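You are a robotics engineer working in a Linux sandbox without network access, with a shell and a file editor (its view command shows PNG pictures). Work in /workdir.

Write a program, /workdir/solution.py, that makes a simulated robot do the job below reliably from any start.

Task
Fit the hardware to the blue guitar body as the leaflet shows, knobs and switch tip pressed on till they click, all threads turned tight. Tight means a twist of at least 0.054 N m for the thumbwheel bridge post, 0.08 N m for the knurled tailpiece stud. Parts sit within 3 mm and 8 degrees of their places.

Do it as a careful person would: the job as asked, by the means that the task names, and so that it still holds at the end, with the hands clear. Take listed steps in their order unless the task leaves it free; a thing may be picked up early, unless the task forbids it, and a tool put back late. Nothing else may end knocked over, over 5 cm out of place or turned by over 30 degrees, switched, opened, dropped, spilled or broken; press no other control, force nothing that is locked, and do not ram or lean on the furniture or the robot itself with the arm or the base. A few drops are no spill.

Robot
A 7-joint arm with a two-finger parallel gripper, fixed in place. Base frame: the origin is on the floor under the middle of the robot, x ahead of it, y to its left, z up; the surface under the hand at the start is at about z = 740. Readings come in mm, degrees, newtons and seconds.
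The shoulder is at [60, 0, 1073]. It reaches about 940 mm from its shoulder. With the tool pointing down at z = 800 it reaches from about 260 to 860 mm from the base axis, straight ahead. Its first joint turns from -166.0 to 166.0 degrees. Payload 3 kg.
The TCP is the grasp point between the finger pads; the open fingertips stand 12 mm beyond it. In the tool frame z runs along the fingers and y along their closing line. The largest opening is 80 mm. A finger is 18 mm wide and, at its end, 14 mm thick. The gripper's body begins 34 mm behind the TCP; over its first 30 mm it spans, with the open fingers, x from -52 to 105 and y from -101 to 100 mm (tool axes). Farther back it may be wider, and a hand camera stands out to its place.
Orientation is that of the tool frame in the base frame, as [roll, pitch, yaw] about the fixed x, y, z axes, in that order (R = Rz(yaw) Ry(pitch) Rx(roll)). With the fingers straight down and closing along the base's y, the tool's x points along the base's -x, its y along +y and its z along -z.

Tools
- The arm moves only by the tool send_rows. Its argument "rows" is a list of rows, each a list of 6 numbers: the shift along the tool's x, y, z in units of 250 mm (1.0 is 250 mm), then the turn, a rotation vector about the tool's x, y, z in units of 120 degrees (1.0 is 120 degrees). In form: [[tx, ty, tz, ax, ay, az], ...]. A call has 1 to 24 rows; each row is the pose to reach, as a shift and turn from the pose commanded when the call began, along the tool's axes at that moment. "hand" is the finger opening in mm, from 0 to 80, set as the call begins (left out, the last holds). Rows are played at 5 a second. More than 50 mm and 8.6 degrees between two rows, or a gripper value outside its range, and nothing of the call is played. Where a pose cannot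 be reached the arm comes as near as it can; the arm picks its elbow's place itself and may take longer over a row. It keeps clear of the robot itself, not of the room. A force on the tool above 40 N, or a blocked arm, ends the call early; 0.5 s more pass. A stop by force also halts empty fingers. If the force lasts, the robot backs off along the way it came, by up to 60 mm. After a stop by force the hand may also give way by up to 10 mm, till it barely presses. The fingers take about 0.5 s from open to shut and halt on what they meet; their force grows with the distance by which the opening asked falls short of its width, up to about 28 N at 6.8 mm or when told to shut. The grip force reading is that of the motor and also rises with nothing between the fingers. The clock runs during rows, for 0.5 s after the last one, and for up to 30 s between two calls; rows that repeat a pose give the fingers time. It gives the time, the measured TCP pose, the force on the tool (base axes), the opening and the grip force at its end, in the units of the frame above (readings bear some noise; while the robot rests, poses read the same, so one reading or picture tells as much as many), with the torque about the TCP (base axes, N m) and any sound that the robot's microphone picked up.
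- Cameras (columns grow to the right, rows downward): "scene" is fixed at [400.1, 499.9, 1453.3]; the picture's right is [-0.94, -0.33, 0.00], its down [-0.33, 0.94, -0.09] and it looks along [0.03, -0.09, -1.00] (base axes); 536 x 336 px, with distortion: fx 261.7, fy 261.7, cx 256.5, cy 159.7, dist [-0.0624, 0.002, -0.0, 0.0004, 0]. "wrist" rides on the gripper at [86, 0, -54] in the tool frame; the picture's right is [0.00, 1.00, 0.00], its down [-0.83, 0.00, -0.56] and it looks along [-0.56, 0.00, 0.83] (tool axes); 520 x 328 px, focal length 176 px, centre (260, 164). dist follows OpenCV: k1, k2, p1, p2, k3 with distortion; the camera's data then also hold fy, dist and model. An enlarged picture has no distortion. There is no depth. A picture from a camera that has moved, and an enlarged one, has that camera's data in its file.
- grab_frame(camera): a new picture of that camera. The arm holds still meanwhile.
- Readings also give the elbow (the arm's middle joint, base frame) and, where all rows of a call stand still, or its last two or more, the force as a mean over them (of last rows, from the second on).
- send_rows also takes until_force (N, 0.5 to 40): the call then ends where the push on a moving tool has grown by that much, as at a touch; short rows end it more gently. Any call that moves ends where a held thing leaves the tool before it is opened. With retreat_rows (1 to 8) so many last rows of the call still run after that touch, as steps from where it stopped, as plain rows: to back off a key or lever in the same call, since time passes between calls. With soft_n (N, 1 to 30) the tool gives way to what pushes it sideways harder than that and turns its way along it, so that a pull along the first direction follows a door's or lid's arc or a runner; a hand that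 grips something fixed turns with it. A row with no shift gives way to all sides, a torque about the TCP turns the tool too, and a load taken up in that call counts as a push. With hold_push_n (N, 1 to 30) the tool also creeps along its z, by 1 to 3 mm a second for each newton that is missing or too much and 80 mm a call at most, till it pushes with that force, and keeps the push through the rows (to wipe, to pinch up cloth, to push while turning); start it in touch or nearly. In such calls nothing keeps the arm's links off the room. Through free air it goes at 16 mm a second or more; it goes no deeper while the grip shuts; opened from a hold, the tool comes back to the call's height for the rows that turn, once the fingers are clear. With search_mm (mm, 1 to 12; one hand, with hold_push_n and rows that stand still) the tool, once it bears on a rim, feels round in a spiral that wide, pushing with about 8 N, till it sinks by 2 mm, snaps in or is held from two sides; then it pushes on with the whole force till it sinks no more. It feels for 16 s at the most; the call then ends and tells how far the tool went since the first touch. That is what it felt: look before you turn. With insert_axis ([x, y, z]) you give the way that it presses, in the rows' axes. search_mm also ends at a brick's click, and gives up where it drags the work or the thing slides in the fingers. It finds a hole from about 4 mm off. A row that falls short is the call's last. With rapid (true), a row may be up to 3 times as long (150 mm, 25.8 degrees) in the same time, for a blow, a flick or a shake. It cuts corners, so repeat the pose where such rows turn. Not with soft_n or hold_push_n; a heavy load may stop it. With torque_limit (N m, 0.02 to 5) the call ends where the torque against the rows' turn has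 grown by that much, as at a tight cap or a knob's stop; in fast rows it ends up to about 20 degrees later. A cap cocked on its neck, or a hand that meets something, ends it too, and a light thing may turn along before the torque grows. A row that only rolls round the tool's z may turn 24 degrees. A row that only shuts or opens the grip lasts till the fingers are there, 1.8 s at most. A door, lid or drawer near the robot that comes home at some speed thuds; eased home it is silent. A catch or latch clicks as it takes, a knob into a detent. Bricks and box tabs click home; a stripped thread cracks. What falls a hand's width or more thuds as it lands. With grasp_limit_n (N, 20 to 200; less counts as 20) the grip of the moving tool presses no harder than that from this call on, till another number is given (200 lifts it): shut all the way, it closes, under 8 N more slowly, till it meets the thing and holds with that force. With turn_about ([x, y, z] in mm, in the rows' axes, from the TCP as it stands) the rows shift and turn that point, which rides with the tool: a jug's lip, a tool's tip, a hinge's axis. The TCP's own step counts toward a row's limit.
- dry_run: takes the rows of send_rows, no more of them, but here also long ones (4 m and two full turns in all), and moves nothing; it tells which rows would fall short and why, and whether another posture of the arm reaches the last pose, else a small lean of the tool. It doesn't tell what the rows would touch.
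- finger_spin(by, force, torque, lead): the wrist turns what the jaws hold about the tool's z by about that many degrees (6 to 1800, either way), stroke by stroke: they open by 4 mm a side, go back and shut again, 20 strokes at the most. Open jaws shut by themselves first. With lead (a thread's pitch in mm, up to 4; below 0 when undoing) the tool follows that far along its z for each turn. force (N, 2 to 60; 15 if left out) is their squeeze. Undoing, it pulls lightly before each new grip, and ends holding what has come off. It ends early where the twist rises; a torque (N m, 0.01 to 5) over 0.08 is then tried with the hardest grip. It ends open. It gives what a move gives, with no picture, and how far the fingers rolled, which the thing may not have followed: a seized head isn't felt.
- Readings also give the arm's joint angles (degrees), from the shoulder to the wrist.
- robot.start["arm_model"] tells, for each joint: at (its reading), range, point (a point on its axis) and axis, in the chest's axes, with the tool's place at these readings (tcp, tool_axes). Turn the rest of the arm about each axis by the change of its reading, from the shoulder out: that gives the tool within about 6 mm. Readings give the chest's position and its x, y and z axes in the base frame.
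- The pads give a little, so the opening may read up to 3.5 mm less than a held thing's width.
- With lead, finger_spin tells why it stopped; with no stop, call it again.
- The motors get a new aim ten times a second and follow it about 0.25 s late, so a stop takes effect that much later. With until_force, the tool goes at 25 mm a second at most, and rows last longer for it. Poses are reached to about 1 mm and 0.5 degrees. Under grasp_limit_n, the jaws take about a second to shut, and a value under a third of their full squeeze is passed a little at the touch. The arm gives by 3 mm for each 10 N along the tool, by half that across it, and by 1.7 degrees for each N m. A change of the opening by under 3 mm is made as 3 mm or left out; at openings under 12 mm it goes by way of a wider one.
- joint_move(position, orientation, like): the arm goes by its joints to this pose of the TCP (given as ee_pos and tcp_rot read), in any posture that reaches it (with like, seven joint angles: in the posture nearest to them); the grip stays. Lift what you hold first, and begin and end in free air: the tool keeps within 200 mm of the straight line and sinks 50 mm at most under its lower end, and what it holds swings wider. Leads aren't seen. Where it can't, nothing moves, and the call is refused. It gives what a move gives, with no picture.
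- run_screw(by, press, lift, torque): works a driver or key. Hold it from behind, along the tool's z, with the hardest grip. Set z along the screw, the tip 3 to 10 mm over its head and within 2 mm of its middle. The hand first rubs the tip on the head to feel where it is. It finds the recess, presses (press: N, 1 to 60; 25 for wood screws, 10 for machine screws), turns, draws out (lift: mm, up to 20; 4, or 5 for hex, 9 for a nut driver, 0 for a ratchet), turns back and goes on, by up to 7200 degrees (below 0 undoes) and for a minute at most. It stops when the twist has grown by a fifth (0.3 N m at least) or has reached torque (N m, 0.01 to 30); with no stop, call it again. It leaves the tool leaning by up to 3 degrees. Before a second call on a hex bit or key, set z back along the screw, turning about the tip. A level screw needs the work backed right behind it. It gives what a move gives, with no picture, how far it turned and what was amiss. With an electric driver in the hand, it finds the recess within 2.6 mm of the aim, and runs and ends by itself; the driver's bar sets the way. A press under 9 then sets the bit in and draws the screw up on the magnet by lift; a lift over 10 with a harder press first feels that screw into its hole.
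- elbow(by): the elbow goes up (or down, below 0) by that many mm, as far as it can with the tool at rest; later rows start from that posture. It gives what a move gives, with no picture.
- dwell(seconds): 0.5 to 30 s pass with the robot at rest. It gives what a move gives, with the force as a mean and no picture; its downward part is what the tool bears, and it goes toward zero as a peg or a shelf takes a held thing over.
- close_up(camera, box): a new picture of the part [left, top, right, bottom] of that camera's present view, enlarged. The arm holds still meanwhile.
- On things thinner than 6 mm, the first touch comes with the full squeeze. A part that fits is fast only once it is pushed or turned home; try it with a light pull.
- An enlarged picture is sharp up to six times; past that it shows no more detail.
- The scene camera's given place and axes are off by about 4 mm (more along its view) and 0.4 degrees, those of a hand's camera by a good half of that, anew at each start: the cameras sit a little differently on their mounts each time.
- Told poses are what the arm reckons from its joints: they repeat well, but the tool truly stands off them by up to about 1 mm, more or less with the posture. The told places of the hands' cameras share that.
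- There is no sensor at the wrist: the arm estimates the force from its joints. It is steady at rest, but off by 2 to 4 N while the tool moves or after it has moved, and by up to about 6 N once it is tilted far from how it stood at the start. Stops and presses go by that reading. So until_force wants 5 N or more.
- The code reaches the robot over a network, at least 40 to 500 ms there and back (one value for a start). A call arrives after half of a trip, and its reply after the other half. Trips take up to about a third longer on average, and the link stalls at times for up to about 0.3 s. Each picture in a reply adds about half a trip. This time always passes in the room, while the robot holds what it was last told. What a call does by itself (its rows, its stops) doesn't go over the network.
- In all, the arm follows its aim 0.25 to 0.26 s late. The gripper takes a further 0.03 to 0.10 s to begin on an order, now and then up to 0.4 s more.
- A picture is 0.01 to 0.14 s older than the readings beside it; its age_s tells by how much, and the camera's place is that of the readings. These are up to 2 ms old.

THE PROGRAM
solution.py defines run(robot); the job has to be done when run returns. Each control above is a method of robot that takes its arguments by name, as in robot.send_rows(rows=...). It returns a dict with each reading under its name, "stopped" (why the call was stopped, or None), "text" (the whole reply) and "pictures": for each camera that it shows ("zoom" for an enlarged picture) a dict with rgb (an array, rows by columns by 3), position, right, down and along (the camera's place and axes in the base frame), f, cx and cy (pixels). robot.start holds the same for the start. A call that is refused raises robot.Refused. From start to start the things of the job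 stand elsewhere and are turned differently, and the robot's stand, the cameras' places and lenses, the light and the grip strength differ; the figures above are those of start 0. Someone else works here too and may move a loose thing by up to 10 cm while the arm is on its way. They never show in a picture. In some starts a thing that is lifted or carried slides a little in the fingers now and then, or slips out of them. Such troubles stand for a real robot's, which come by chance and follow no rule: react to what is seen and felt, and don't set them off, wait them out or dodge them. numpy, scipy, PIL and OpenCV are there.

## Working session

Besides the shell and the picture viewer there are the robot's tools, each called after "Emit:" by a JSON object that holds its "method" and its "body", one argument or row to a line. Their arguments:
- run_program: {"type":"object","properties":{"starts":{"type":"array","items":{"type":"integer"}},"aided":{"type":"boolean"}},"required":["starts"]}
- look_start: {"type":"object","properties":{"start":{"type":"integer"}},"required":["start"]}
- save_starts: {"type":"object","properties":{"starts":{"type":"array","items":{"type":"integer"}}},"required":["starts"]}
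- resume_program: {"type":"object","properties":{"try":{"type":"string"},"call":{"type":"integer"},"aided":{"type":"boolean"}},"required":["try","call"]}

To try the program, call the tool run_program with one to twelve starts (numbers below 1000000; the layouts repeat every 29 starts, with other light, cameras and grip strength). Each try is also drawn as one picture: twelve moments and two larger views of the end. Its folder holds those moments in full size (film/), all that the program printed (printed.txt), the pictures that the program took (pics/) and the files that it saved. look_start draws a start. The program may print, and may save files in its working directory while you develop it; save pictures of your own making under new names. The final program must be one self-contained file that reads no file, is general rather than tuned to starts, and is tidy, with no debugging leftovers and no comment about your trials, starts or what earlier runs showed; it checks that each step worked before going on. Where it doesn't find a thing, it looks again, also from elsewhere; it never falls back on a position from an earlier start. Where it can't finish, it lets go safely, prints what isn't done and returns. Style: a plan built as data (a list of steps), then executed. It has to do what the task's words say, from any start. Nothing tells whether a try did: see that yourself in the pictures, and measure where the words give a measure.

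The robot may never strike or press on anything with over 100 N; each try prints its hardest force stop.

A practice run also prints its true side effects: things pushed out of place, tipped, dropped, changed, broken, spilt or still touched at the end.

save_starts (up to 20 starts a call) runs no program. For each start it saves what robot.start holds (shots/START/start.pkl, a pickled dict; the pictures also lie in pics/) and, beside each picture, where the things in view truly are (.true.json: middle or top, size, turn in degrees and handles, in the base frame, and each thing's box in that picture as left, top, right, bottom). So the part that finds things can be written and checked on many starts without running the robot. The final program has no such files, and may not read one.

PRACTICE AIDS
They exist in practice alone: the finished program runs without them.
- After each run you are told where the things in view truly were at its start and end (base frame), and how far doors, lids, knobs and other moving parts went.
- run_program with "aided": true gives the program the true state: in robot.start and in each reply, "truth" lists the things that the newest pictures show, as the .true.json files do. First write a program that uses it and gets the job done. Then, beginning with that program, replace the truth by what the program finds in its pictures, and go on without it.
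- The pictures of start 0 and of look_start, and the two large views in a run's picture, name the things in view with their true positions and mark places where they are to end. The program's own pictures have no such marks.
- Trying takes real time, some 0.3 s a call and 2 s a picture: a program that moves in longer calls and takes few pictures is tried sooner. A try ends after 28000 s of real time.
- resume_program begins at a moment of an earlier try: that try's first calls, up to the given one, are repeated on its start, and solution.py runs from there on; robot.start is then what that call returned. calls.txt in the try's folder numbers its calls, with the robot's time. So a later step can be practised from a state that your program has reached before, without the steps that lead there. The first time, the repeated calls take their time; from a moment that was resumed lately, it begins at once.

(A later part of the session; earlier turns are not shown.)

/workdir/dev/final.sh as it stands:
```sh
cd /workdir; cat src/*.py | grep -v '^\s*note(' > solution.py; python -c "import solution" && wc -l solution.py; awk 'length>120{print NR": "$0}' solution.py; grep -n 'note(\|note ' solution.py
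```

```bash
cd /workdir; cat src/70_grasp.py; grep -v '^\s*note(' src/40_bench.py
```

```text
# ---------------------------------------------------------------------------
# Choosing a grip, and a place to let go.
# ---------------------------------------------------------------------------

# From roomy to cramped: the play between each finger and the part, the margin to other things, and the cost.
ROOMINESS = ((7, 6, 0), (7, 4, 0.4), (4.5, 4, 0.9), (4.5, 2, 1.6), (2.5, 2, 2.6), (2.5, 1, 3.8))
PITCHES, ROLLS = np.arange(-180, 180, 7.5), (0, 10, -10, 20, -20, 30, -30)
APPROACH = 45
PAD_REACH = np.array([6.5, np.inf, 10.8])


def release_opening(width):
    return min(max(width + 6, 12), 80)


def awkwardness(points):
    """How far points lie outside the arm's easy reach, as a cost."""
    return (np.abs(np.linalg.norm(points[..., :2], axis=-1) - 580) - 120).clip(0) / 100


def gripped(hold, spin, pitch, roll=0.0):
    """The tool's pose in the frame of a part that it holds."""
    return shift(*hold.at) @ turn(Y, -hold.rolled) @ upright(spin, pitch) @ turn(X, roll) @ shift(z=-hold.depth)


@dataclass(eq=False)
class Station:
    """Where a held part is to be let go, with the arm's posture there."""

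    place: np.ndarray
    joints: np.ndarray
    cost: float


@dataclass(eq=False)
class Grasp:
    """Where the fingers close on a part, and where they put it down if this grip does not suit its seat."""

    tool: np.ndarray
    held: Thing
    hold: Hold
    opening: float
    away: np.ndarray
    grounded: bool
    cost: float
    joints: np.ndarray = None
    parking: Station = None


class Planner:
    """Plans round everything on the bench but the given things. With whim, it also tries second-best ways."""

    def __init__(self, arm, bench, without=(), whim=0.0):
        self.arm, self.bench, self.relief = arm, bench, bench.relief(without)
        self.whim, self.chance = whim, np.random.default_rng(int(arm.reading["t"]))

    def candidates(self, kind, place, to_seat):
        """Grips on a part with what they are for (a tilt to put it down at, or None for its seat), cheapest first."""
        found = []
        for hold in kind.holds:
            angles = np.array(list(itertools.product(hold.spins, PITCHES, ROLLS)))
            spin, pitch, roll = angles.T
            axes = Rotation.from_euler("xyz", np.c_[180 + roll, -pitch, spin], degrees=True).as_matrix()
            axes = (place @ turn(Y, -hold.rolled))[:3, :3] @ axes
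            side, down = np.degrees(np.arcsin(np.clip(-axes[:, 2, 1:], -1, 1))).T
            side, lean = np.abs(side), 90 - down
            cost = hold.cost + np.abs(roll) / 8 + lean / 45 + side / 15 + self.whim * self.chance.random(len(angles))
            suits_seat = (-16 < pitch) & (pitch < 53) & to_seat & hold.final
            purposes = [(None, 0.06 * np.abs(pitch) + 0.5 * (pitch != 0), suits_seat)]
            for tilt in {sign * rest for rest in kind.rests for sign in (1, -1)} - {-180}:
                over = (pitch - tilt + 180) % 360 - 180
                effort = 4 + abs(tilt) / 18 + np.abs(over) / 90 + np.maximum(over - 45, -over - 30).clip(0) / 12
                turnable = (spin % 180 == 0) | kind.round | (tilt == 0)
                purposes.append((tilt, effort, (-46 < over) & (over < 76) & turnable))
            for tilt, effort, allowed in purposes:
                found += [(cost[k] + effort[k], hold, tuple(angles[k]), tilt)
                          for k in np.flatnonzero(allowed & (lean < 76) & (side < 35))]
        return sorted(found, key=lambda candidate: candidate[0])

    def grasp(self, part, seats=()):
        """The best grip on a part, or None. Without seats, the part is only to be put out of the way."""
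        kind, place = KINDS[part.name], part.place
        if kind.round:
            place = pose(place[:3, 3]) @ turn(Z, heading(place[:3, 2])) @ turn(Y, tilt_of(place))
        afloat = self.relief.gap(apply(place, kind.shape.at))
        afloat = afloat if abs(afloat) < 2.5 else 0.0
        ground = np.clip(afloat / 2, -0.7, 0.7)
        place = shift(z=ground - afloat) @ place

        @functools.cache
        def closing(hold, angles):
            return self.closing(Thing(kind.shape, place, kind.name), hold, *angles, ground)

        @functools.cache
        def posture(grasp):
            return self.posture(grasp.tool, grasp.away)

        @functools.cache
        def ending(hold, spin, pitch, lift, tilt):
            held = Thing(kind.shape, inverse(gripped(hold, spin, pitch) @ shift(lift[0], 0, lift[1])), kind.name)
            if tilt is None:
                return self.seating(held, hold.width, seats, 3.8)
            return self.parking(held, hold, tilt, part.centre, on_guitar=bool(len(seats)))

        best, lowest, deadline = None, np.inf, time.process_time() + 25
        for cost, hold, angles, tilt in self.candidates(kind, place, bool(len(seats))):
            if cost > lowest - 0.3 or time.process_time() > deadline - 20 * (best is not None):
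                break
            grasp = closing(hold, angles)
            if grasp is None or cost + grasp.cost > lowest:
                continue
            joints = posture(grasp)
            if joints is None:
                continue
            lift = tuple(np.round((0, hold.depth) - apply(grasp.held.place, hold.at)[::2]))
            station = ending(hold, 0 if kind.round else angles[0], angles[1], lift, tilt)
            total = cost + grasp.cost + self.effort(joints) + (station.cost if station else np.inf)
            if total < lowest:
                best, lowest = grasp, total
                best.joints, best.parking = joints, None if tilt is None else station
        return best

    def closing(self, part, hold, spin, pitch, roll, ground):
        """The grasp for one way of gripping a part, drawn back as far as its surroundings ask, or None."""
        tool = part.place @ gripped(hold, spin, pitch, roll)
        up = unit(tool[2, :3] * (1, 0, 1))
        away = tool[:3, :3] @ up
        path = np.array([pose(distance * away) @ tool for distance in (0, 8, 20, APPROACH)])
        contact = hold.depth * Z
        most = min((PAD_REACH + np.sign(up) * contact)[::2] / np.maximum(np.abs(up[::2]), 1e-6))
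        most -= hold.width / 2 * abs(np.sin(np.radians(roll)))
        hand = (self.relief.gap(apply_each(path, HAND_POINTS), 5).min() - ground) / away[2]
        if hand + most < 1.5:
            return None
        options = []
        for play, margin, cost in ROOMINESS:
            opening = min(max(hold.width + 2 * play, 12), 80)
            gap = min(self.relief.gap(apply_each(path, finger_points(opening)), margin).min(),
                      self.relief.gap(apply(tool, finger_points(hold.width))))
            need = max((1.4 + ground - gap) / away[2], 3 - hand, min(most, 0))
            lift = min(need, most)
            cost += 0.3 * abs(need) + 2 * (need - lift) + max(12 - hand - lift, 0) / 6
            if need < most + 2.2:
                options.append((cost, opening, lift, need - lift))
        for cost, opening, lift, short in sorted(options):
            grip = gripped(hold, 0 if KINDS[part.name].round else spin, pitch) @ pose(lift * up)
            held = Thing(part.shape, inverse(grip), part.name)
            points = apply(inverse(tool) @ part.place, part.shape.at) - lift * up
            if not in_fingers_way(apply(held.place, part.shape.at), opening, hold.width) and not any(
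                    in_fingers_way(points - distance * up, opening, opening - 2) for distance in (0, 5, 10, 20)):
                return Grasp(pose(lift * away) @ tool, held, hold, opening, away, short > 0.8, cost)
        return None

    def rolling(self, part):
        """For a long part on its side or back: the shut fingers' pose, their posture and a stroke that rolls it on.

        The fingertips drag its front edge down or, if it leans backwards, push it up from behind. Without room: None.
        """
        roll = np.degrees(np.arctan2(-part.place[2, 0], part.place[2, 2]))
        if abs(roll) < 75 or not any(hold.rolled for hold in KINDS[part.name].holds):
            return None
        points, run, options = apply(part.place, part.shape.at), np.linspace(0, 22, 16), []
        bottom, top = points[:, 2].min(), points[:, 2].max()
        for way, yaw in itertools.product((1, -1) if abs(roll) > 165 else (np.sign(roll),), (0, 180)):
            ahead = way * unit(np.cross(Z, part.place[:3, 1]))
            along = (points[points[:, 2] > top - 6] - part.centre) @ ahead
            if 120 < abs(roll) < 165:
                start, depth, rises = along.min() - 11.5, 7, 0.7 * (run - 3).clip(0)
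            else:
                start, depth, rises = along.max() + 4, 3, -(2 + run * (0.1 if abs(roll) < 120 else 0.5)).clip(max=8)
            at = part.centre + start * ahead + (top + 12 - depth - part.centre[2]) * Z
            path = np.array([pose(at + distance * ahead) @ upright(heading(ahead) + yaw) for distance in (0, 12, 24)])
            if (max(self.relief.under(points + distance * ahead, 3).max() for distance in (0, 10, 20)) < bottom + 2.5
                    and self.relief.under(part.centre + 35 * ahead) > bottom - 12
                    and self.relief.gap(apply_each(path, np.vstack([HAND_POINTS, finger_points(0)])), 4).min() > 4
                    and (joints := self.posture(path[0])) is not None):
                options.append((path[0], joints, np.outer(run, ahead) + np.outer(rises, Z)))
        return min(options, key=lambda option: self.effort(option[1]), default=None)

    def shoving(self, part):
        """The same as rolling, for a stroke that pushes a hemmed-in part towards the open and towards easy reach."""
        points, outline, relief, options = apply(part.place, part.shape.at), Relief([part], 0), self.relief, []
        bottom, run, backs = points[:, 2].min(), np.linspace(0, 40, 16), np.arange(0, part.shape.radius + 40, 2)
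        for ahead, across in (turn(Z, way)[:3, :2].T for way in range(0, 360, 15)):
            goal = part.centre + 35 * ahead
            if (relief.gap(points + run[3:-2, None, None] * ahead).min() < -2 or relief.under(goal) < bottom - 12
                    or self.bench.from_edge(goal) < min(self.bench.from_edge(part.centre), 55)):
                continue
            crowding = (relief.under(goal + lattice((110, 110, 0), 10)) - bottom).clip(0, 100).mean()
            for aside, lean, yaw in itertools.product((0, 0.5, -0.5, 0.85, -0.85), (0, 20, 35, 48), range(0, 360, 30)):
                cost = crowding / 10 + awkwardness(goal) + abs(aside) / 2 + lean / 60 + self.whim * self.chance.random()
                attitude = turn(unit(np.cross(goal, Z)), lean) @ upright(heading(goal) + yaw)
                options.append((cost, ahead, aside * part.shape.radius * across, attitude))
        for _, ahead, aside, attitude in sorted(options, key=lambda option: option[0]):
            hand, tips = apply(attitude, HAND_POINTS), apply(attitude, finger_points(0))
            line = part.centre + aside + (bottom + 2.5 - tips[:, 2].min() - part.centre[2]) * Z - backs[:, None] * ahead
            if (outline.gap(line[:, None] + tips) < -2).any():
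                start = line[:np.flatnonzero(outline.gap(line[:, None] + tips, 3) < 0)[-1] + 2][-1]
                path, tool = start + run[::3, None, None] * ahead, pose(start) @ attitude
                if (relief.gap(path + tips, 3).min() > 1 and relief.gap(path + hand, 5).min() > 4
                        and (joints := self.posture(tool)) is not None
                        and self.arm.kinematics.solve(pose(run[-1] * ahead) @ tool, joints) is not None):
                    return tool, joints, np.outer(run, ahead)
        return None

    def posture(self, tool, away=Z):
        """A posture for a tool pose from which the arm can also draw back, or None."""
        joints = self.arm.posture(tool, self.relief, at_a_pinch=True)
        usable = joints is not None and self.arm.kinematics.solve(pose(APPROACH * away) @ tool, joints) is not None
        return joints if usable else None

    def effort(self, joints):
        kinematics = self.arm.kinematics
        room = np.minimum(joints - kinematics.low, kinematics.high - joints).min()
        contortion = abs(joints[2]) / 40 + max(abs(joints[4]) - 30, 0) / 60
        return abs(joints[6] - self.arm.joints[6]) / 600 + max(15 - room, 0) / 20 + contortion

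    def roomy(self, held, width, places, costs, margin, slack):
        """Those of the places, the cheap ones first, at which the hand has room to let go of a part."""
        order = np.argsort(costs + self.whim * self.chance.random(len(costs)))
        for chunk in np.array_split(order, len(order) // 300 + 1):
            tools = places[chunk] @ inverse(held.place)
            for points in (HAND_POINTS[::15], HAND_POINTS):
                hand = self.relief.gap(apply_each(tools, points), 5)
                chunk, tools, hand = (values[hand > 4 - slack] for values in (chunk, tools, hand))
            points = apply_each(tools, finger_points(release_opening(width)))
            tips, round_about = self.relief.gap(points, margin), self.relief.gap(points, 5)
            short = np.maximum(0.5 - tips, 4 - hand).clip(0)
            hemmed_in = (tips.clip(max=1) - round_about).clip(0, 2)
            totals = costs[chunk] + short / 2 + (12 - hand).clip(0) / 6 + hemmed_in / 4
            yield from [(places[chunk[k]], totals[k]) for k in np.argsort(totals) if short[k] <= slack][:24]

    def stations(self, held, places, tries):
        """Those of the first few places (with their costs) that the arm can bring a held part to."""
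        for place, cost in itertools.islice(places, tries):
            joints = self.posture(place @ inverse(held.place))
            if joints is not None:
                yield Station(place, joints, cost + self.effort(joints))

    def seating(self, held, width, seats, slack, wrist=None):
        """The best way round for a held part on its seat, or None; wrist is a wish for the last joint's angle."""
        places = self.roomy(held, width, np.array(seats), np.zeros(len(seats)), 1, slack + self.whim)
        return min(self.stations(held, places, 24), default=None,
                   key=lambda station: station.cost + (0 if wrist is None else abs(station.joints[6] - wrist) / 120))

    @functools.lru_cache(maxsize=1)
    def spots(self, radius):
        """Free, level spots for a part: on the mat and on the bare top of the guitar, and how crowded each is."""
        bench, relief = self.bench, self.relief
        half = bench.mat.shape.solids[0].points.max(0)
        spots = apply(bench.mat.place, lattice((half[0] - 45, half[1] - 45, 0), 10.0))
        spots[:, 2] = relief.under(spots)
        x, y, z = apply(inverse(bench.guitar), spots).T
        bare = (np.abs(z) < 0.5) & ((np.abs(y) > 55 + radius) | (x < -115 - radius))
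        rim = relief.under(spots[:, None] + level(circle(radius + 3, sides=12), 0)).min(1)
        free = np.maximum(relief.under(spots, radius + 8) - spots[:, 2], spots[:, 2] - rim) < 0.5
< truncated lines 259-267 >
...)
        raised = spots[:, 2] > TABLE + 20
        costs = crowding + awkwardness(spots) + np.linalg.norm(spots - near, axis=1) / 600
        costs += 3 * raised * bool(hold.rolled)
        chosen = [*np.flatnonzero(~raised)[np.argsort(costs[~raised])[:600:4]], *np.flatnonzero(raised & on_guitar)]
        attitudes = np.array([turn(Z, yaw) @ lying for yaw in range(0, 360, 15)])
        places = np.array([pose(spot) for spot in spots[chosen]])[:, None] @ attitudes
        places = self.roomy(held, hold.width, places.reshape(-1, 4, 4), costs[chosen].repeat(len(attitudes)), 4, 2)

        def handy(place):
            axis = place[:3, 2] if tilt % 180 else place[:3, :3] @ held.place[0, :3]
            again = pose(apply(place, shape.centre)) @ upright(heading(axis), -30 if tilt else 0) @ shift(z=-6)
            return self.relief.gap(apply(again, HAND_POINTS), 8) > 4 and self.posture(again) is not None

        stations = self.stations(held, (option for option in itertools.islice(places, 200) if handy(option[0])), 40)
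        return min(itertools.islice(stations, 8), default=None, key=lambda station: station.cost)


# ---------------------------------------------------------------------------
# The bench as a map of heights, to keep the arm clear of what stands there.
# ---------------------------------------------------------------------------

class Relief:
    """The height of the highest thing over each square millimetre, kept in tenths of a millimetre."""

    ORIGIN, SIZE = np.array([-450, -1050]), np.array([1500, 2100])

    def __init__(self, things, floor):
        self.widened = {0: np.full(self.SIZE, 10 * floor, np.int16)}
        for thing in things:
            for solid in thing.shape.solids:
                self.add(solid, thing.place)

    def cells(self, points):
        return tuple(np.clip(points[..., k] - (self.ORIGIN[k] - 0.5), 0, self.SIZE[k] - 1).astype(int) for k in (0, 1))

    def add(self, solid, place):
        corners = apply(place, solid.points)
        x, y = (np.arange(cells.min(), cells.max() + 1) for cells in self.cells(corners))
        patch = self.widened[0][x[0]:x[-1] + 1, y[0]:y[-1] + 1]
        outline = cv2.convexHull(np.int32(np.round(corners[:, :2] - self.ORIGIN) - (x[0], y[0])))
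        covered = cv2.fillConvexPoly(np.zeros(patch.shape[::-1], np.uint8), outline, 1).T
        x, y = np.ix_(x + self.ORIGIN[0], y + self.ORIGIN[1])
        top = corners[:, 2].max()
        for plane in solid.planes @ inverse(place):
            if 0.15 < plane[2] < 0.99999:
                top = np.minimum(top, (-plane[3] - plane[0] * x - plane[1] * y) / plane[2])
        np.maximum(patch, np.round(10 * top), out=patch, where=covered > 0, casting="unsafe")

    def under(self, points, margin=0):
        """The greatest height within a margin round each point."""
        if margin not in self.widened:
            form = cv2.MORPH_ELLIPSE if margin < 6 else cv2.MORPH_RECT
            self.widened[margin] = cv2.dilate(self.widened[0], cv2.getStructuringElement(form, (2 * margin + 1,) * 2))
        return self.widened[margin][self.cells(points)] / 10

    def gap(self, points, margin=0):
        """How high the lowest of the points (last axis but one) is over the map."""
        return (points[..., 2] - self.under(points, margin)).min(-1)

    def in_sight(self, points, eye):
        steps = np.arange(4, 200, 3.0)[:, None] * unit(eye - points)[:, None]
        return self.gap(points[:, None] + steps) > 0


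def surroundings(mat, parts=()):
    """Room to keep out of, beside and behind the mat. It leaves out the places of parts that lie beside the mat."""
    width, depth = np.ptp(mat.shape.solids[0].points, axis=0)[:2]
    blocks = [slab(rectangle(width + 1200, 600, y=depth / 2 + 320), 0, 900)]
    for side in (-1, 1):
        out = max([0] + [side * apply(inverse(mat.place), part.centre)[0] for part in parts])
        for edge, height in ((max(width / 2 + 60, out + 40), 30), (max(width / 2 + 140, out + 85), 150)):
            blocks.append(slab(rectangle(600, depth + 100, x=side * (edge + 300)), 0, height))
    return Thing(Shape([(block, None) for block in blocks], spacing=200), mat.place)


# ---------------------------------------------------------------------------
# What is known of the things on the bench.
# ---------------------------------------------------------------------------

TABLE = 740.0
GUITAR_BODY, GUITAR_TOP, LEAFLET = guitar_body(), guitar_top(), leaflet()
BOARDS = bridge_board(), pickup_board()
FLAT, FLAT_PART = (20, 20, 0.01, 0.01, 0.01, 5), (8, 8, 5, 0.01, 0.01, 10)


def find_mat(view):
    """The green mat that the guitar lies on. Its y axis points away from the robot."""
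    spots = view.on_level(np.indices(view.size).T, TABLE)[..., :2].astype(np.float32)
    green, blue = greenish(view.smooth), view.smooth[..., 2] > 1.3 * view.smooth[..., 0] + 5
    green = ndimage.binary_opening(green & (np.linalg.norm(spots, axis=2) < 1300), iterations=2)
    blue = ndimage.binary_opening(blue, iterations=2)
    labels, _ = ndimage.label(ndimage.binary_dilation(green | blue, iterations=3))
    if not green.any():
        raise Trouble("the mat is not in view")
    spots = spots[green & (labels == np.bincount(labels[green]).argmax())]
    centre, sides, yaw = cv2.minAreaRect(spots)
    axes = [turn(Z, yaw + 90 * (sides[1] > sides[0]) + change) for change in np.arange(-5, 5, 0.25)]
    axes = min(axes, key=lambda frame: np.ptp(spots @ frame[:2, 0]))
    axes = axes @ turn(Z, 180 * (axes[:2, 1] @ centre < 0))
    low, high = np.percentile(spots @ axes[:2, :2], (0.02, 99.98), axis=0)
    return Thing(mat(*(high - low - 12)), axes @ shift(*(low + high) / 2, TABLE))


def find_flat(shape, name, start, yaws, views, palette, known):
    """Finds a big thing that stands flat somewhere on the mat."""
    place, attitudes = start, [pose(axes=start[:3, :3]) @ turn(Z, yaw) for yaw in yaws]
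    for reach, step in ((500, 7), (70, 4), (20, 3)):
        centre = apply(place, shape.centre)
        frame = box(centre * (1, 1, 0) + TABLE * Z, reach + 1.5 * shape.radius, reach + 1.5 * shape.radius, 0)
        maps = [ColourMap(view, palette, known, frame, 1 / step) for view in views]
        area, place = likeliest(by_colour(maps, shape), shape, attitudes, centre + lattice((reach, reach, 0), step))
    if area < 15000:
        raise Trouble(f"the {name} is not in view")
    return Thing(shape, fit(shape, place, views, (8, 5, 3, 2), FLAT), name)


@dataclass(eq=False)
class Sighting:
    """A part as the pictures have it, and how well they bear it out."""

    part: Thing
    area: float
    edges: float
    merit: float

    @property
    def sure(self):
        return self.merit > 0.4 and self.edges > (0.3 if self.area > 0.12 else 0.5)


class Bench:
    """The mat, the guitar's place, the leaflet and the boards (others), and the loose and the fitted parts.

    Decoys are finds that a close look did not bear out.
    """

    def __init__(self):
        self.palette = self.mat = self.guitar = None
        self.top = TABLE + GUITAR_HEIGHT
        self.others, self.loose, self.fitted, self.decoys = [], [], [], []

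    def move_guitar(self, place):
        for part in self.fitted:
            part.place = place @ inverse(self.guitar) @ part.place
        self.guitar = place

    def remove(self, part):
        self.loose = [other for other in self.loose if other is not part]
        self.fitted = [other for other in self.fitted if other is not part]

    def things(self, without=()):
        guitar = [Thing(shape, self.guitar, "guitar") for shape in (GUITAR_BODY, GUITAR_TOP) if self.guitar is not None]
        return [thing for thing in [self.mat, *guitar, *self.others, *self.fitted, *self.loose] if thing not in without]

    def from_edge(self, point):
        """How far inside the mat's nearest edge a point is."""
        return (self.mat.shape.solids[0].points.max(0) - np.abs(apply(inverse(self.mat.place), point)))[:2].min()

    def relief(self, without=(), floor=TABLE):
        return Relief([*self.things(without)[1:], surroundings(self.mat, self.loose)], floor)

    def airspace(self):
        """The relief to travel over, which allows for parts that are not where they were."""
        return self.relief(floor=TABLE + 37)

    def find_guitar(self, views, palette):
        start = self.mat.place @ shift(z=GUITAR_HEIGHT)
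        body = find_flat(GUITAR_BODY, "guitar", start, range(0, 360, 6), views, palette, [self.mat])
        self.move_guitar(body.place)

    def find_furniture(self, views):
        """Takes the mat, the guitar, the leaflet and the boards from pictures of the whole bench."""
        self.palette, self.mat, self.others = Palette(views[0]), find_mat(views[0]), []
        self.find_guitar(views, self.palette)
        for shape, name in ((LEAFLET, "leaflet"), (BOARDS[1], "board"), (BOARDS[1], "board")):
            self.others.append(
                find_flat(shape, name, self.mat.place, range(-21, 22, 3), views, self.palette, self.things()))
        self.others[1:] = max(([Thing(shape, board.place, board.name) for shape, board in zip(shapes, self.others[1:])]
                               for shapes in (BOARDS, BOARDS[::-1])),
                              key=lambda boards: sum(edge_support(b.shape, b.place, views, slack=2)[0] for b in boards))

    def screens(self, centre, radius, without=()):
        """The things that may hide some of a part of this size."""
        return [thing for thing in self.things(without)[1:] if thing.corners[:, 2].max() > centre[2]
                and np.linalg.norm(thing.corners[:, :2] - centre[:2], axis=1).min() < radius + 45]

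    def locate(self, kind, views, centre, reach, without=()):
        """The likeliest way in which a part of this kind lies near a point."""
        shape, scale = kind.shape, float(np.clip(25 / kind.shape.radius, 0.7, 1.5))
        views = [view for view in views if view.inside(view.project(centre)[0], 0)]
        if not views:
            return None
        known, frame = self.things(without), box(centre, *np.add(reach, shape.radius + 5))
        maps = [ColourMap(view, self.palette, known, frame, scale) for view in views]
        screens = self.screens(centre, shape.radius, without)
        ground, colours = Relief(known[1:], TABLE), by_colour(maps, shape)
        edge_maps = [EdgeMap(view, centre, 0.8) for view in views]

        def score(attitude, centres):
            place = pose(centres.mean(0)) @ attitude @ pose(-shape.centre)
            edges = sum(edge_map.scores(shape, place, centres - centres.mean(0)) for edge_map in edge_maps)
            return colours(attitude, centres) / kind.area + 1.5 * edges / len(views) / kind.length

        def sighting(start, give, favour=0.0):
            place = fit(shape, start, views, give=give, screens=screens)
            area = colours(pose(axes=place[:3, :3]), apply(place, [shape.centre]))[0] / kind.area
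            borne, whole = edge_support(shape, place, views, screens)
            astray = np.clip(abs(ground.gap(apply(place, shape.at))) - 2, 0, 6)
            merit = area + (2.0 * borne - 0.6 * whole) / len(views) / kind.length - 0.05 * astray + favour
            return Sighting(Thing(shape, place, kind.name), area, borne / max(whole, 1), merit)

        centres = centre + lattice(reach, 1.4 / scale)
        rough = [likeliest(colours, shape, group, centres) for group in kind.attitudes]
        if max(area for area, _ in rough) < 0.05 * kind.area:
            return None
        rough = [improve(score, shape, place, [Z], [0] if kind.round else [3, 2]) for _, place in rough]
        sightings = [sighting(place, FLAT_PART, 0.08) for _, place in rough if tilt_of(place) < 1]
        axes, stray = ((X, Y), 0) if kind.round else ((X, Z, Y), 15)
        for _, place in [rough[0], *sorted(rough[1:], key=lambda pair: -pair[0])[:3]]:
            place = improve(score, shape, place, axes, (13, 8, 4), stray)[1]
            rarity = 0 if kind.round else np.interp(tilt_of(place), (0, 30, 155, 180), (0, 0.06, 0.1, 0.3))
            sightings.append(sighting(place, (8, 8, 5, 10, 10, 10), -rarity))
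        return max(sightings, key=lambda sighting: sighting.merit)

    def missing(self, kind):
        return kind.count - sum(part.name == kind.name for part in self.loose + self.fitted)

    def lacks(self, part):
        """Whether a part of this kind is missing, and may be where this one is."""
        return (self.missing(KINDS[part.name]) > 0 and not any(map(part.overlaps, self.loose + self.fitted))
                and sum(part.name == decoy.name and part.overlaps(decoy) for decoy in self.decoys) < 2)

    def find_parts(self, views):
        """Looks in the views for the parts whose places are not known, big ones first. Gives its doubtful finds."""
        width, depth = np.ptp(self.mat.shape.corners, axis=0)[:2]
        spots = apply(self.mat.place, lattice((width / 2, depth / 2, 0), 2.0))
        spots[:, 2] = Relief(self.things(self.loose + self.fitted)[1:], TABLE).under(spots)
        spots = spots[spots[:, 2] < TABLE + GUITAR_HEIGHT + 3]
        frames = [spots[view.inside(view.project(spots)[0])] for view in views]
        doubts = []
        for batch, upright_only in itertools.product(BATCHES, (True, False)):
            kinds, sightings = [kind for kind in batch if self.missing(kind) > 0], []
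            maps = [ColourMap(view, self.palette, self.things(), frame, 1.0 if batch[0].round else 0.5)
                    for view, frame in zip(views, frames) if kinds and len(frame) > 100]
            for kind in kinds:
                shape, centres = kind.shape, spots + kind.shape.centre[2] * Z
                if kind.round and not upright_only:
                    material = shape.solids[0].material
                    scores = mean_over_views(colours.blobs(material, shape.radius, centres) for colours in maps)
                else:
                    attitudes = kind.attitudes[0 if upright_only else -1]
                    scores = np.max([by_colour(maps, shape)(attitude, centres) for attitude in attitudes], 0)
                reach = max(8, 0.35 * shape.radius)
                extra, share = (1, 0.5) if upright_only else (4, 0.25)
                seeds = [spot for spot in peaks(scores, centres, self.missing(kind) + extra, 2 * reach)
                         if scores[spot] > share * scores.max()]
                sightings += [self.locate(kind, views, centres[spot], (reach, reach, 10)) for spot in seeds]
            for sighting in sorted(filter(None, sightings), key=lambda sighting: -sighting.merit):
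                if sighting.sure and (sighting.merit > 0.9 or not upright_only) and self.lacks(sighting.part):
                    self.loose.append(sighting.part)
                elif sighting.merit > 0.1:
                    doubts.append(sighting)
        return [sighting.part for sighting in sorted(doubts, key=lambda sighting: -sighting.merit)]
```

```bash
cd /workdir; sh dev/final.sh; cp solution.py /tmp/final038.py; md5sum solution.py; grep -c "note\|Spy\|pickle" solution.py
```

```text
2647 solution.py
ac176cd95b7e23af183c5b269e9d1108  solution.py
0
```

Emit:
{"method": "run_program", "body": {
  "starts": [28,497,529,560,591,621,652,684]
}}

```text
start 28: the program ran to its end; ended at 1531 s after 943 calls; force stops 0; side effects: none; picture: runs/038_start28/film.png
truly, at the start (base frame, mm): blue guitar body middle [421.0, 425.0, 771.0], turned -51.0 degrees; cream humbucker middle [602.0, 175.0, 763.0], turned -44.0 degrees; pickup ring middle [682.0, 257.0, 752.0], turned -44.0 degrees; black humbucker middle [687.0, 118.0, 763.0], turned -131.0 degrees; pickup ring middle [757.0, 167.0, 752.0], turned 53.0 degrees; guitar bridge middle [227.0, 620.0, 761.0], turned 163.0 degrees; gold tailpiece middle [207.0, 723.0, 763.0], turned -45.0 degrees; switch washer middle [555.0, 118.0, 758.0], turned -44.0 degrees; thumbwheel bridge post middle [86.0, 532.0, 752.0], turned -117.0 degrees; knurled tailpiece stud middle [173.0, 769.0, 752.0], turned -37.0 degrees; thumbwheel bridge post middle [120.0, 641.0, 761.0], turned -112.0 degrees; knurled tailpiece stud middle [74.0, 651.0, 761.0], turned 136.0 degrees; gold volume knob middle [212.0, 810.0, 751.0], turned 53.0 degrees; black tone knob middle [33.0, 605.0, 756.0], turned 135.0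 degrees; gold volume knob middle [320.0, 728.0, 751.0], turned -133.0 degrees; black tone knob middle [124.0, 501.0, 753.0], turned -161.0 degrees
truly, at the end (base frame, mm): blue guitar body middle [420.0, 425.0, 771.0], turned -50.0 degrees; cream humbucker middle [478.0, 358.0, 780.0], turned -50.0 degrees; pickup ring middle [418.0, 430.0, 787.0], turned -50.0 degrees; black humbucker middle [418.0, 430.0, 780.0], turned -50.0 degrees; pickup ring middle [478.0, 358.0, 787.0], turned 130.0 degrees; guitar bridge middle [391.0, 463.0, 795.0], turned 130.0 degrees; gold tailpiece middle [360.0, 500.0, 792.0], turned -50.0 degrees; switch washer middle [581.0, 378.0, 785.0], turned -14.0 degrees; thumbwheel bridge post middle [419.0, 487.0, 789.0], turned -85.0 degrees; knurled tailpiece stud middle [392.0, 526.0, 787.0], turned -64.0 degrees; thumbwheel bridge post middle [362.0, 440.0, 789.0], turned -12.0 degrees; knurled tailpiece stud middle [329.0, 474.0, 787.0], turned -111.0 degrees; gold volume knob middle [281.0, 398.0, 793.0], turned -102.0 degrees; gold volume knob middle [329.0, 409.0, 793.0], turned -123.0 degrees; switch tip middle [581.0, 378.0, 801.0], turned -54.0 degrees; bridge parts board middle [179.0, 653.0, 748.0], turned -45.0 degrees
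All the hardware is fitted.

start 497: the program ran to its end; ended at 1720 s after 953 calls; force stops 0; side effects: none; picture: runs/038_start497/film.png
truly, at the start (base frame, mm): blue guitar body middle [455.0, 390.0, 771.0], turned -47.0 degrees; cream humbucker middle [640.0, 147.0, 763.0], turned -44.0 degrees; pickup ring middle [702.0, 242.0, 752.0], turned -67.0 degrees; black humbucker middle [674.0, 93.0, 763.0], turned 148.0 degrees; pickup ring middle [819.0, 189.0, 753.0], turned -79.0 degrees; guitar bridge middle [274.0, 606.0, 761.0], turned 170.0 degrees; gold tailpiece middle [291.0, 723.0, 757.0], turned 146.0 degrees; switch washer middle [594.0, 90.0, 758.0], turned -44.0 degrees; thumbwheel bridge post middle [157.0, 598.0, 761.0], turned -92.0 degrees; knurled tailpiece stud middle [233.0, 726.0, 761.0], turned -43.0 degrees; thumbwheel bridge post middle [120.0, 530.0, 761.0], turned -35.0 degrees; knurled tailpiece stud middle [160.0, 460.0, 752.0], turned 39.0 degrees; gold volume knob middle [356.0, 661.0, 756.0], turned -107.0 degrees; black tone knob middle [181.0, 542.0, 756.0], turned -165.0 degrees; gold volume knob middle [216.0, 634.0, 756.0], turned 128.0 degrees; black tone knob middle [183.0, 672.0, 756.0], turned -44.0 degrees
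truly, at the end (base frame, mm): blue guitar body middle [455.0, 390.0, 771.0], turned -47.0 degrees; cream humbucker middle [519.0, 327.0, 780.0], turned -47.0 degrees; pickup ring middle [519.0, 326.0, 787.0], turned -46.0 degrees; black humbucker middle [453.0, 396.0, 780.0], turned 133.0 degrees; pickup ring middle [454.0, 396.0, 787.0], turned -47.0 degrees; guitar bridge middle [424.0, 426.0, 795.0], turned 133.0 degrees; gold tailpiece middle [391.0, 461.0, 792.0], turned -47.0 degrees; switch washer middle [620.0, 353.0, 785.0], turned -9.0 degrees; thumbwheel bridge post middle [397.0, 401.0, 789.0], turned 132.0 degrees; knurled tailpiece stud middle [420.0, 489.0, 787.0], turned -34.0 degrees; thumbwheel bridge post middle [451.0, 452.0, 789.0], turned 48.0 degrees; knurled tailpiece stud middle [361.0, 433.0, 787.0], turned -76.0 degrees; gold volume knob middle [318.0, 354.0, 793.0], turned -122.0 degrees; black tone knob middle [272.0, 409.0, 793.0], turned 176.0 degrees; gold volume knob middle [365.0, 369.0, 793.0], turned 99.0 degrees; black tone knob middle [316.0, 421.0, 793.0], turned -71.0 degrees
All the hardware is fitted.

start 529: the program ran to its end; ended at 1656 s after 964 calls; force stops 0; side effects: none; picture: runs/038_start529/film.png
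truly, at the start (base frame, mm): blue guitar body middle [521.0, -16.0, 771.0], turned -88.0 degrees; cream humbucker middle [446.0, -309.0, 763.0], turned -94.0 degrees; pickup ring middle [560.0, -317.0, 752.0], turned -94.0 degrees; black humbucker middle [441.0, -381.0, 763.0], turned -94.0 degrees; pickup ring middle [556.0, -389.0, 752.0], turned -94.0 degrees; guitar bridge middle [497.0, 311.0, 761.0], turned -112.0 degrees; gold tailpiece middle [558.0, 365.0, 763.0], turned -90.0 degrees; switch washer middle [372.0, -311.0, 758.0], turned -94.0 degrees; thumbwheel bridge post middle [638.0, 317.0, 752.0], turned -18.0 degrees; knurled tailpiece stud middle [352.0, 352.0, 761.0], turned -179.0 degrees; thumbwheel bridge post middle [412.0, 392.0, 761.0], turned 3.0 degrees; knurled tailpiece stud middle [639.0, 409.0, 752.0], turned 16.0 degrees; gold volume knob middle [359.0, 391.0, 756.0], turned 76.0 degrees; black tone knob middle [418.0, 312.0, 756.0], turned -86.0 degrees; gold volume knob middle [365.0, 249.0, 752.0], turned -87.0 degrees; black tone knob middle [525.0, 407.0, 756.0], turned -176.0 degrees
truly, at the end (base frame, mm): blue guitar body middle [521.0, -15.0, 771.0], turned -88.0 degrees; cream humbucker middle [527.0, -104.0, 780.0], turned -88.0 degrees; pickup ring middle [527.0, -104.0, 787.0], turned -87.0 degrees; black humbucker middle [524.0, -10.0, 780.0], turned -88.0 degrees; pickup ring middle [524.0, -10.0, 787.0], turned -88.0 degrees; guitar bridge middle [521.0, 33.0, 795.0], turned -88.0 degrees; gold tailpiece middle [519.0, 80.0, 792.0], turned -88.0 degrees; switch washer middle [620.0, -150.0, 785.0], turned -80.0 degrees; thumbwheel bridge post middle [484.0, 32.0, 789.0], turned 177.0 degrees; knurled tailpiece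 stud middle [561.0, 82.0, 787.0], turned -57.0 degrees; thumbwheel bridge post middle [558.0, 34.0, 789.0], turned -116.0 degrees; knurled tailpiece stud middle [479.0, 79.0, 787.0], turned 145.0 degrees; gold volume knob middle [440.0, 28.0, 793.0], turned 19.0 degrees; black tone knob middle [397.0, 121.0, 793.0], turned -102.0 degrees; gold volume knob middle [395.0, 49.0, 793.0], turned -113.0 degrees; black tone knob middle [437.0, 100.0, 793.0], turned 151.0 degrees
All the hardware is fitted.

start 560: the program ran to its end; ended at 2718 s after 1652 calls; force stops 0; side effects: none; picture: runs/038_start560/film.png
truly, at the start (base frame, mm): blue guitar body middle [500.0, 288.0, 771.0], turned -45.0 degrees; cream humbucker middle [622.0, 53.0, 759.0], turned 132.0 degrees; pickup ring middle [761.0, 107.0, 752.0], turned -48.0 degrees; black humbucker middle [709.0, -55.0, 763.0], turned 2.0 degrees; pickup ring middle [826.0, 33.0, 752.0], turned -49.0 degrees; guitar bridge middle [251.0, 500.0, 763.0], turned 123.0 degrees; gold tailpiece middle [258.0, 580.0, 763.0], turned -56.0 degrees; switch washer middle [624.0, -22.0, 758.0], turned -48.0 degrees; thumbwheel bridge post middle [237.0, 612.0, 761.0], turned 99.0 degrees; knurled tailpiece stud middle [176.0, 465.0, 761.0], turned -145.0 degrees; thumbwheel bridge post middle [303.0, 564.0, 761.0], turned -117.0 degrees; knurled tailpiece stud middle [443.0, 574.0, 752.0], turned 178.0 degrees; gold volume knob middle [105.0, 476.0, 756.0], turned -56.0 degrees; black tone knob middle [182.0, 386.0, 752.0], turned -124.0 degrees; gold volume knob middle [221.0, 414.0, 751.0], turned -93.0 degrees; black tone knob middle [134.0, 511.0, 756.0], turned 0.0 degrees
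truly, at the end (base frame, mm): blue guitar body middle [498.0, 288.0, 771.0], turned -45.0 degrees; cream humbucker middle [563.0, 228.0, 780.0], turned 135.0 degrees; pickup ring middle [496.0, 294.0, 787.0], turned -45.0 degrees; black humbucker middle [495.0, 294.0, 780.0], turned 135.0 degrees; pickup ring middle [564.0, 228.0, 787.0], turned -45.0 degrees; guitar bridge middle [466.0, 323.0, 795.0], turned 136.0 degrees; gold tailpiece middle [432.0, 357.0, 792.0], turned -44.0 degrees; switch washer middle [664.0, 257.0, 785.0], turned -24.0 degrees; thumbwheel bridge post middle [492.0, 350.0, 789.0], turned -120.0 degrees; knurled tailpiece stud middle [461.0, 387.0, 787.0], turned -28.0 degrees; thumbwheel bridge post middle [440.0, 297.0, 789.0], turned 119.0 degrees; knurled tailpiece stud middle [403.0, 328.0, 787.0], turned 14.0 degrees; gold volume knob middle [410.0, 264.0, 793.0], turned -102.0 degrees; black tone knob middle [315.0, 302.0, 793.0], turned -109.0 degrees; black tone knob middle [359.0, 315.0, 793.0], turned -30.0 degrees; switch tip middle [664.0, 257.0, 801.0], turned 82.0 degrees
Trouble: the stud does not show under the fingers.
The stud is not where it was.
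The stud is not where it was.
The stud is not where it was.
The stud is not where it was.
The stud is not where it was.
The stud is not where it was.
The stud is not where it was.
The bridge is not where it was.
All the hardware is fitted.

start 591: the program ran to its end; ended at 1765 s after 963 calls; force stops 0; side effects: none; picture: runs/038_start591/film.png
truly, at the start (base frame, mm): blue guitar body middle [397.0, 314.0, 771.0], turned -43.0 degrees; cream humbucker middle [554.0, 70.0, 763.0], turned -45.0 degrees; pickup ring middle [636.0, 151.0, 752.0], turned -45.0 degrees; black humbucker middle [660.0, -9.0, 759.0], turned 116.0 degrees; pickup ring middle [737.0, 88.0, 752.0], turned 82.0 degrees; guitar bridge middle [285.0, 620.0, 753.0], turned 5.0 degrees; gold tailpiece middle [172.0, 617.0, 763.0], turned -45.0 degrees; switch washer middle [507.0, 15.0, 758.0], turned -45.0 degrees; thumbwheel bridge post middle [241.0, 578.0, 761.0], turned -162.0 degrees; knurled tailpiece stud middle [141.0, 640.0, 761.0], turned -8.0 degrees; thumbwheel bridge post middle [14.0, 516.0, 761.0], turned 76.0 degrees; knurled tailpiece stud middle [108.0, 525.0, 761.0], turned 72.0 degrees; gold volume knob middle [35.0, 470.0, 756.0], turned -140.0 degrees; black tone knob middle [128.0, 407.0, 751.0], turned 88.0 degrees; gold volume knob middle [168.0, 668.0, 756.0], turned -25.0 degrees; black tone knob middle [200.0, 527.0, 756.0], turned 17.0 degrees
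truly, at the end (base frame, mm): blue guitar body middle [396.0, 314.0, 771.0], turned -43.0 degrees; cream humbucker middle [463.0, 256.0, 780.0], turned -43.0 degrees; pickup ring middle [394.0, 320.0, 787.0], turned -43.0 degrees; black humbucker middle [395.0, 320.0, 780.0], turned 137.0 degrees; pickup ring middle [464.0, 256.0, 787.0], turned 137.0 degrees; guitar bridge middle [362.0, 349.0, 795.0], turned -43.0 degrees; gold tailpiece middle [328.0, 382.0, 792.0], turned -43.0 degrees; switch washer middle [562.0, 288.0, 785.0], turned -5.0 degrees; thumbwheel bridge post middle [388.0, 376.0, 789.0], turned 28.0 degrees; knurled tailpiece stud middle [356.0, 412.0, 787.0], turned 109.0 degrees; thumbwheel bridge post middle [338.0, 322.0, 789.0], turned -93.0 degrees; knurled tailpiece stud middle [300.0, 352.0, 787.0], turned -173.0 degrees; gold volume knob middle [308.0, 288.0, 793.0], turned -57.0 degrees; black tone knob middle [256.0, 337.0, 793.0], turned 6.0 degrees; switch tip middle [562.0, 289.0, 801.0], turned 22.0 degrees; bridge parts board middle [144.0, 547.0, 748.0], turned -45.0 degrees
All the hardware is fitted.

start 621: the program ran to its end; ended at 2749 s after 2153 calls; force stops 0; side effects: none; picture: runs/038_start621/film.png
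truly, at the start (base frame, mm): blue guitar body middle [465.0, -4.0, 771.0], turned -92.0 degrees; cream humbucker middle [398.0, -296.0, 763.0], turned -89.0 degrees; pickup ring middle [520.0, -277.0, 752.0], turned 101.0 degrees; black humbucker middle [402.0, -400.0, 763.0], turned 146.0 degrees; pickup ring middle [509.0, -405.0, 752.0], turned -151.0 degrees; guitar bridge middle [542.0, 261.0, 755.0], turned -112.0 degrees; gold tailpiece middle [498.0, 352.0, 763.0], turned -109.0 degrees; switch washer middle [325.0, -303.0, 758.0], turned -89.0 degrees; thumbwheel bridge post middle [335.0, 404.0, 761.0], turned 41.0 degrees; knurled tailpiece stud middle [288.0, 330.0, 752.0], turned 177.0 degrees; thumbwheel bridge post middle [385.0, 391.0, 761.0], turned -107.0 degrees; knurled tailpiece stud middle [343.0, 304.0, 761.0], turned -98.0 degrees; gold volume knob middle [563.0, 417.0, 754.0], turned -44.0 degrees; black tone knob middle [381.0, 294.0, 756.0], turned -148.0 degrees; gold volume knob middle [469.0, 292.0, 756.0], turned 151.0 degrees; black tone knob middle [328.0, 264.0, 756.0], turned 158.0 degrees
truly, at the end (base frame, mm): blue guitar body middle [465.0, -4.0, 771.0], turned -92.0 degrees; cream humbucker middle [465.0, -93.0, 780.0], turned -93.0 degrees; pickup ring middle [467.0, 3.0, 787.0], turned 88.0 degrees; black humbucker middle [468.0, 3.0, 780.0], turned -93.0 degrees; pickup ring middle [509.0, -405.0, 752.0], turned -151.0 degrees; guitar bridge middle [542.0, 261.0, 755.0], turned -112.0 degrees; gold tailpiece middle [498.0, 352.0, 763.0], turned -109.0 degrees; switch washer middle [325.0, -303.0, 758.0], turned -89.0 degrees; thumbwheel bridge post middle [335.0, 404.0, 761.0], turned 41.0 degrees; knurled tailpiece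 stud middle [288.0, 330.0, 752.0], turned 177.0 degrees; thumbwheel bridge post middle [385.0, 391.0, 761.0], turned -107.0 degrees; knurled tailpiece stud middle [343.0, 304.0, 761.0], turned -98.0 degrees; gold volume knob middle [563.0, 417.0, 754.0], turned -44.0 degrees; black tone knob middle [381.0, 294.0, 756.0], turned -148.0 degrees; gold volume knob middle [469.0, 292.0, 756.0], turned 151.0 degrees; black tone knob middle [328.0, 264.0, 756.0], turned 158.0 degrees
Trouble: no ring can be found.
Trouble: no ring can be found.
Trouble: no ring can be found.
The ring is not where it was.
Trouble: no ring can be found.
Trouble: no ring can be found.
The ring is not where it was.
Trouble: no ring can be found.
Trouble: no ring can be found.
Not done: ring, stud, stud, post, post, bridge, tailpiece, gold knob, gold knob, black knob, black knob, washer, tip.

start 652: the program ran to its end; ended at 12287 s after 7656 calls; force stops 0; side effects: none; picture: runs/038_start652/film.png
truly, at the start (base frame, mm): blue guitar body middle [491.0, 2.0, 771.0], turned -90.0 degrees; cream humbucker middle [443.0, -284.0, 763.0], turned -94.0 degrees; pickup ring middle [558.0, -292.0, 752.0], turned -94.0 degrees; black humbucker middle [440.0, -410.0, 760.0], turned 0.0 degrees; pickup ring middle [508.0, -363.0, 752.0], turned 100.0 degrees; guitar bridge middle [464.0, 343.0, 763.0], turned -89.0 degrees; gold tailpiece middle [600.0, 380.0, 758.0], turned 105.0 degrees; switch washer middle [370.0, -284.0, 758.0], turned -94.0 degrees; thumbwheel bridge post middle [616.0, 319.0, 761.0], turned -18.0 degrees; knurled tailpiece stud middle [436.0, 257.0, 761.0], turned 60.0 degrees; thumbwheel bridge post middle [416.0, 422.0, 752.0], turned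 -11.0 degrees; knurled tailpiece stud middle [346.0, 258.0, 752.0], turned -9.0 degrees; gold volume knob middle [347.0, 416.0, 747.0], turned 82.0 degrees; black tone knob middle [381.0, 332.0, 756.0], turned -1.0 degrees; gold volume knob middle [392.0, 251.0, 756.0], turned -101.0 degrees; black tone knob middle [600.0, 253.0, 756.0], turned 143.0 degrees
truly, at the end (base frame, mm): blue guitar body middle [489.0, 1.0, 771.0], turned -89.0 degrees; cream humbucker middle [493.0, -87.0, 780.0], turned -89.0 degrees; pickup ring middle [491.0, 8.0, 787.0], turned -89.0 degrees; black humbucker middle [491.0, 7.0, 780.0], turned 90.0 degrees; pickup ring middle [493.0, -87.0, 787.0], turned 91.0 degrees; gold tailpiece middle [600.0, 380.0, 758.0], turned 105.0 degrees; switch washer middle [370.0, -284.0, 758.0], turned -94.0 degrees; thumbwheel bridge post middle [528.0, 50.0, 789.0], turned 1.0 degrees; knurled tailpiece stud middle [450.0, 97.0, 787.0], turned 63.0 degrees; thumbwheel bridge post middle [454.0, 49.0, 789.0], turned -28.0 degrees; knurled tailpiece stud middle [532.0, 98.0, 787.0], turned -143.0 degrees; gold volume knob middle [347.0, 416.0, 747.0], turned 82.0 degrees; black tone knob middle [381.0, 332.0, 756.0], turned -1.0 degrees; gold volume knob middle [392.0, 251.0, 756.0], turned -101.0 degrees; black tone knob middle [600.0, 253.0, 756.0], turned 143.0 degrees; switch tip middle [640.0, -289.0, 748.0], turned 0.0 degrees
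Trouble: the stud does not show under the fingers.
The stud is not where it was.
Trouble: the bridge slipped out of the fingers.
The bridge is not where it was.
The bridge is not where it was.
The bridge is not where it was.
The bridge is not where it was.
The bridge is not where it was.
The bridge is not where it was.
The bridge is not where it was.
The bridge is not where it was.
The bridge is not where it was.
The bridge is not where it was.
The bridge is not where it was.
Trouble: the bridge could not be got into a good grip.
The bridge is not where it was.
The bridge is not where it was.
The bridge is not where it was.
The bridge is not where it was.
The bridge is not where it was.
The bridge is not where it was.
The bridge is not where it was.
Trouble: the fingers met something on their way to the bridge.
The bridge is not where it was.
The bridge is not where it was.
The bridge is not where it was.
The bridge is not where it was.
The bridge is not where it was.
The bridge is not where it was.
The bridge is not where it was.
The bridge is not where it was.
The bridge is not where it was.
The bridge is not where it was.
Trouble: the bridge could not be got into a good grip.
The bridge is not where it was.
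The bridge is not where it was.
The bridge is not where it was.
The bridge is not where it was.
The bridge is not where it was.
The bridge is not where it was.
The bridge is not where it was.
The bridge is not where it was.
The bridge is not where it was.
The bridge is not where it was.
Trouble: the bridge could not be got into a good grip.
The bridge is not where it was.
The bridge is not where it was.
The bridge is not where it was.
The bridge is not where it was.
The bridge is not where it was.
The bridge is not where it was.
The bridge is not where it was.
The bridge is not where it was.
The bridge is not where it was.
The bridge is not where it was.
Trouble: the bridge could not be got into a good grip.
The bridge is not where it was.
The bridge is not where it was.
The bridge is not where it was.
The bridge is not where it was.
The bridge is not where it was.
The bridge is not where it was.
The bridge is not where it was.
The bridge is not where it was.
The bridge is not where it was.
Trouble: the bridge could not be got into a good grip.
Not done: bridge, tailpiece, gold knob, gold knob, black knob, black knob, washer, tip.

start 684: the program ran to its end; ended at 1517 s after 944 calls; force stops 0; side effects: none; picture: runs/038_start684/film.png
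truly, at the start (base frame, mm): blue guitar body middle [448.0, 313.0, 771.0], turned -45.0 degrees; cream humbucker middle [637.0, 70.0, 763.0], turned -49.0 degrees; pickup ring middle [724.0, 146.0, 752.0], turned -49.0 degrees; black humbucker middle [685.0, 16.0, 763.0], turned -49.0 degrees; pickup ring middle [771.0, 92.0, 752.0], turned -49.0 degrees; guitar bridge middle [322.0, 598.0, 755.0], turned -146.0 degrees; gold tailpiece middle [175.0, 606.0, 753.0], turned 108.0 degrees; switch washer middle [586.0, 18.0, 758.0], turned -49.0 degrees; thumbwheel bridge post middle [237.0, 654.0, 761.0], turned 47.0 degrees; knurled tailpiece stud middle [153.0, 502.0, 761.0], turned -111.0 degrees; thumbwheel bridge post middle [252.0, 693.0, 752.0], turned -43.0 degrees; knurled tailpiece stud middle [383.0, 644.0, 752.0], turned 172.0 degrees; gold volume knob middle [184.0, 399.0, 756.0], turned -40.0 degrees; black tone knob middle [162.0, 434.0, 756.0], turned -45.0 degrees; gold volume knob middle [84.0, 534.0, 747.0], turned 127.0 degrees; black tone knob middle [80.0, 468.0, 752.0], turned -49.0 degrees
truly, at the end (base frame, mm): blue guitar body middle [447.0, 313.0, 771.0], turned -45.0 degrees; cream humbucker middle [512.0, 252.0, 780.0], turned -44.0 degrees; pickup ring middle [513.0, 252.0, 787.0], turned -44.0 degrees; black humbucker middle [445.0, 318.0, 780.0], turned -45.0 degrees; pickup ring middle [445.0, 318.0, 787.0], turned -45.0 degrees; guitar bridge middle [415.0, 348.0, 795.0], turned 135.0 degrees; gold tailpiece middle [381.0, 382.0, 792.0], turned -45.0 degrees; switch washer middle [612.0, 282.0, 785.0], turned -31.0 degrees; thumbwheel bridge post middle [441.0, 375.0, 789.0], turned 125.0 degrees; knurled tailpiece stud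 middle [410.0, 411.0, 787.0], turned -128.0 degrees; thumbwheel bridge post middle [389.0, 322.0, 789.0], turned 120.0 degrees; knurled tailpiece stud middle [352.0, 353.0, 787.0], turned 9.0 degrees; gold volume knob middle [359.0, 289.0, 793.0], turned -78.0 degrees; black tone knob middle [307.0, 340.0, 793.0], turned -61.0 degrees; gold volume knob middle [312.0, 273.0, 793.0], turned 91.0 degrees; black tone knob middle [264.0, 327.0, 793.0], turned -94.0 degrees
All the hardware is fitted.
```

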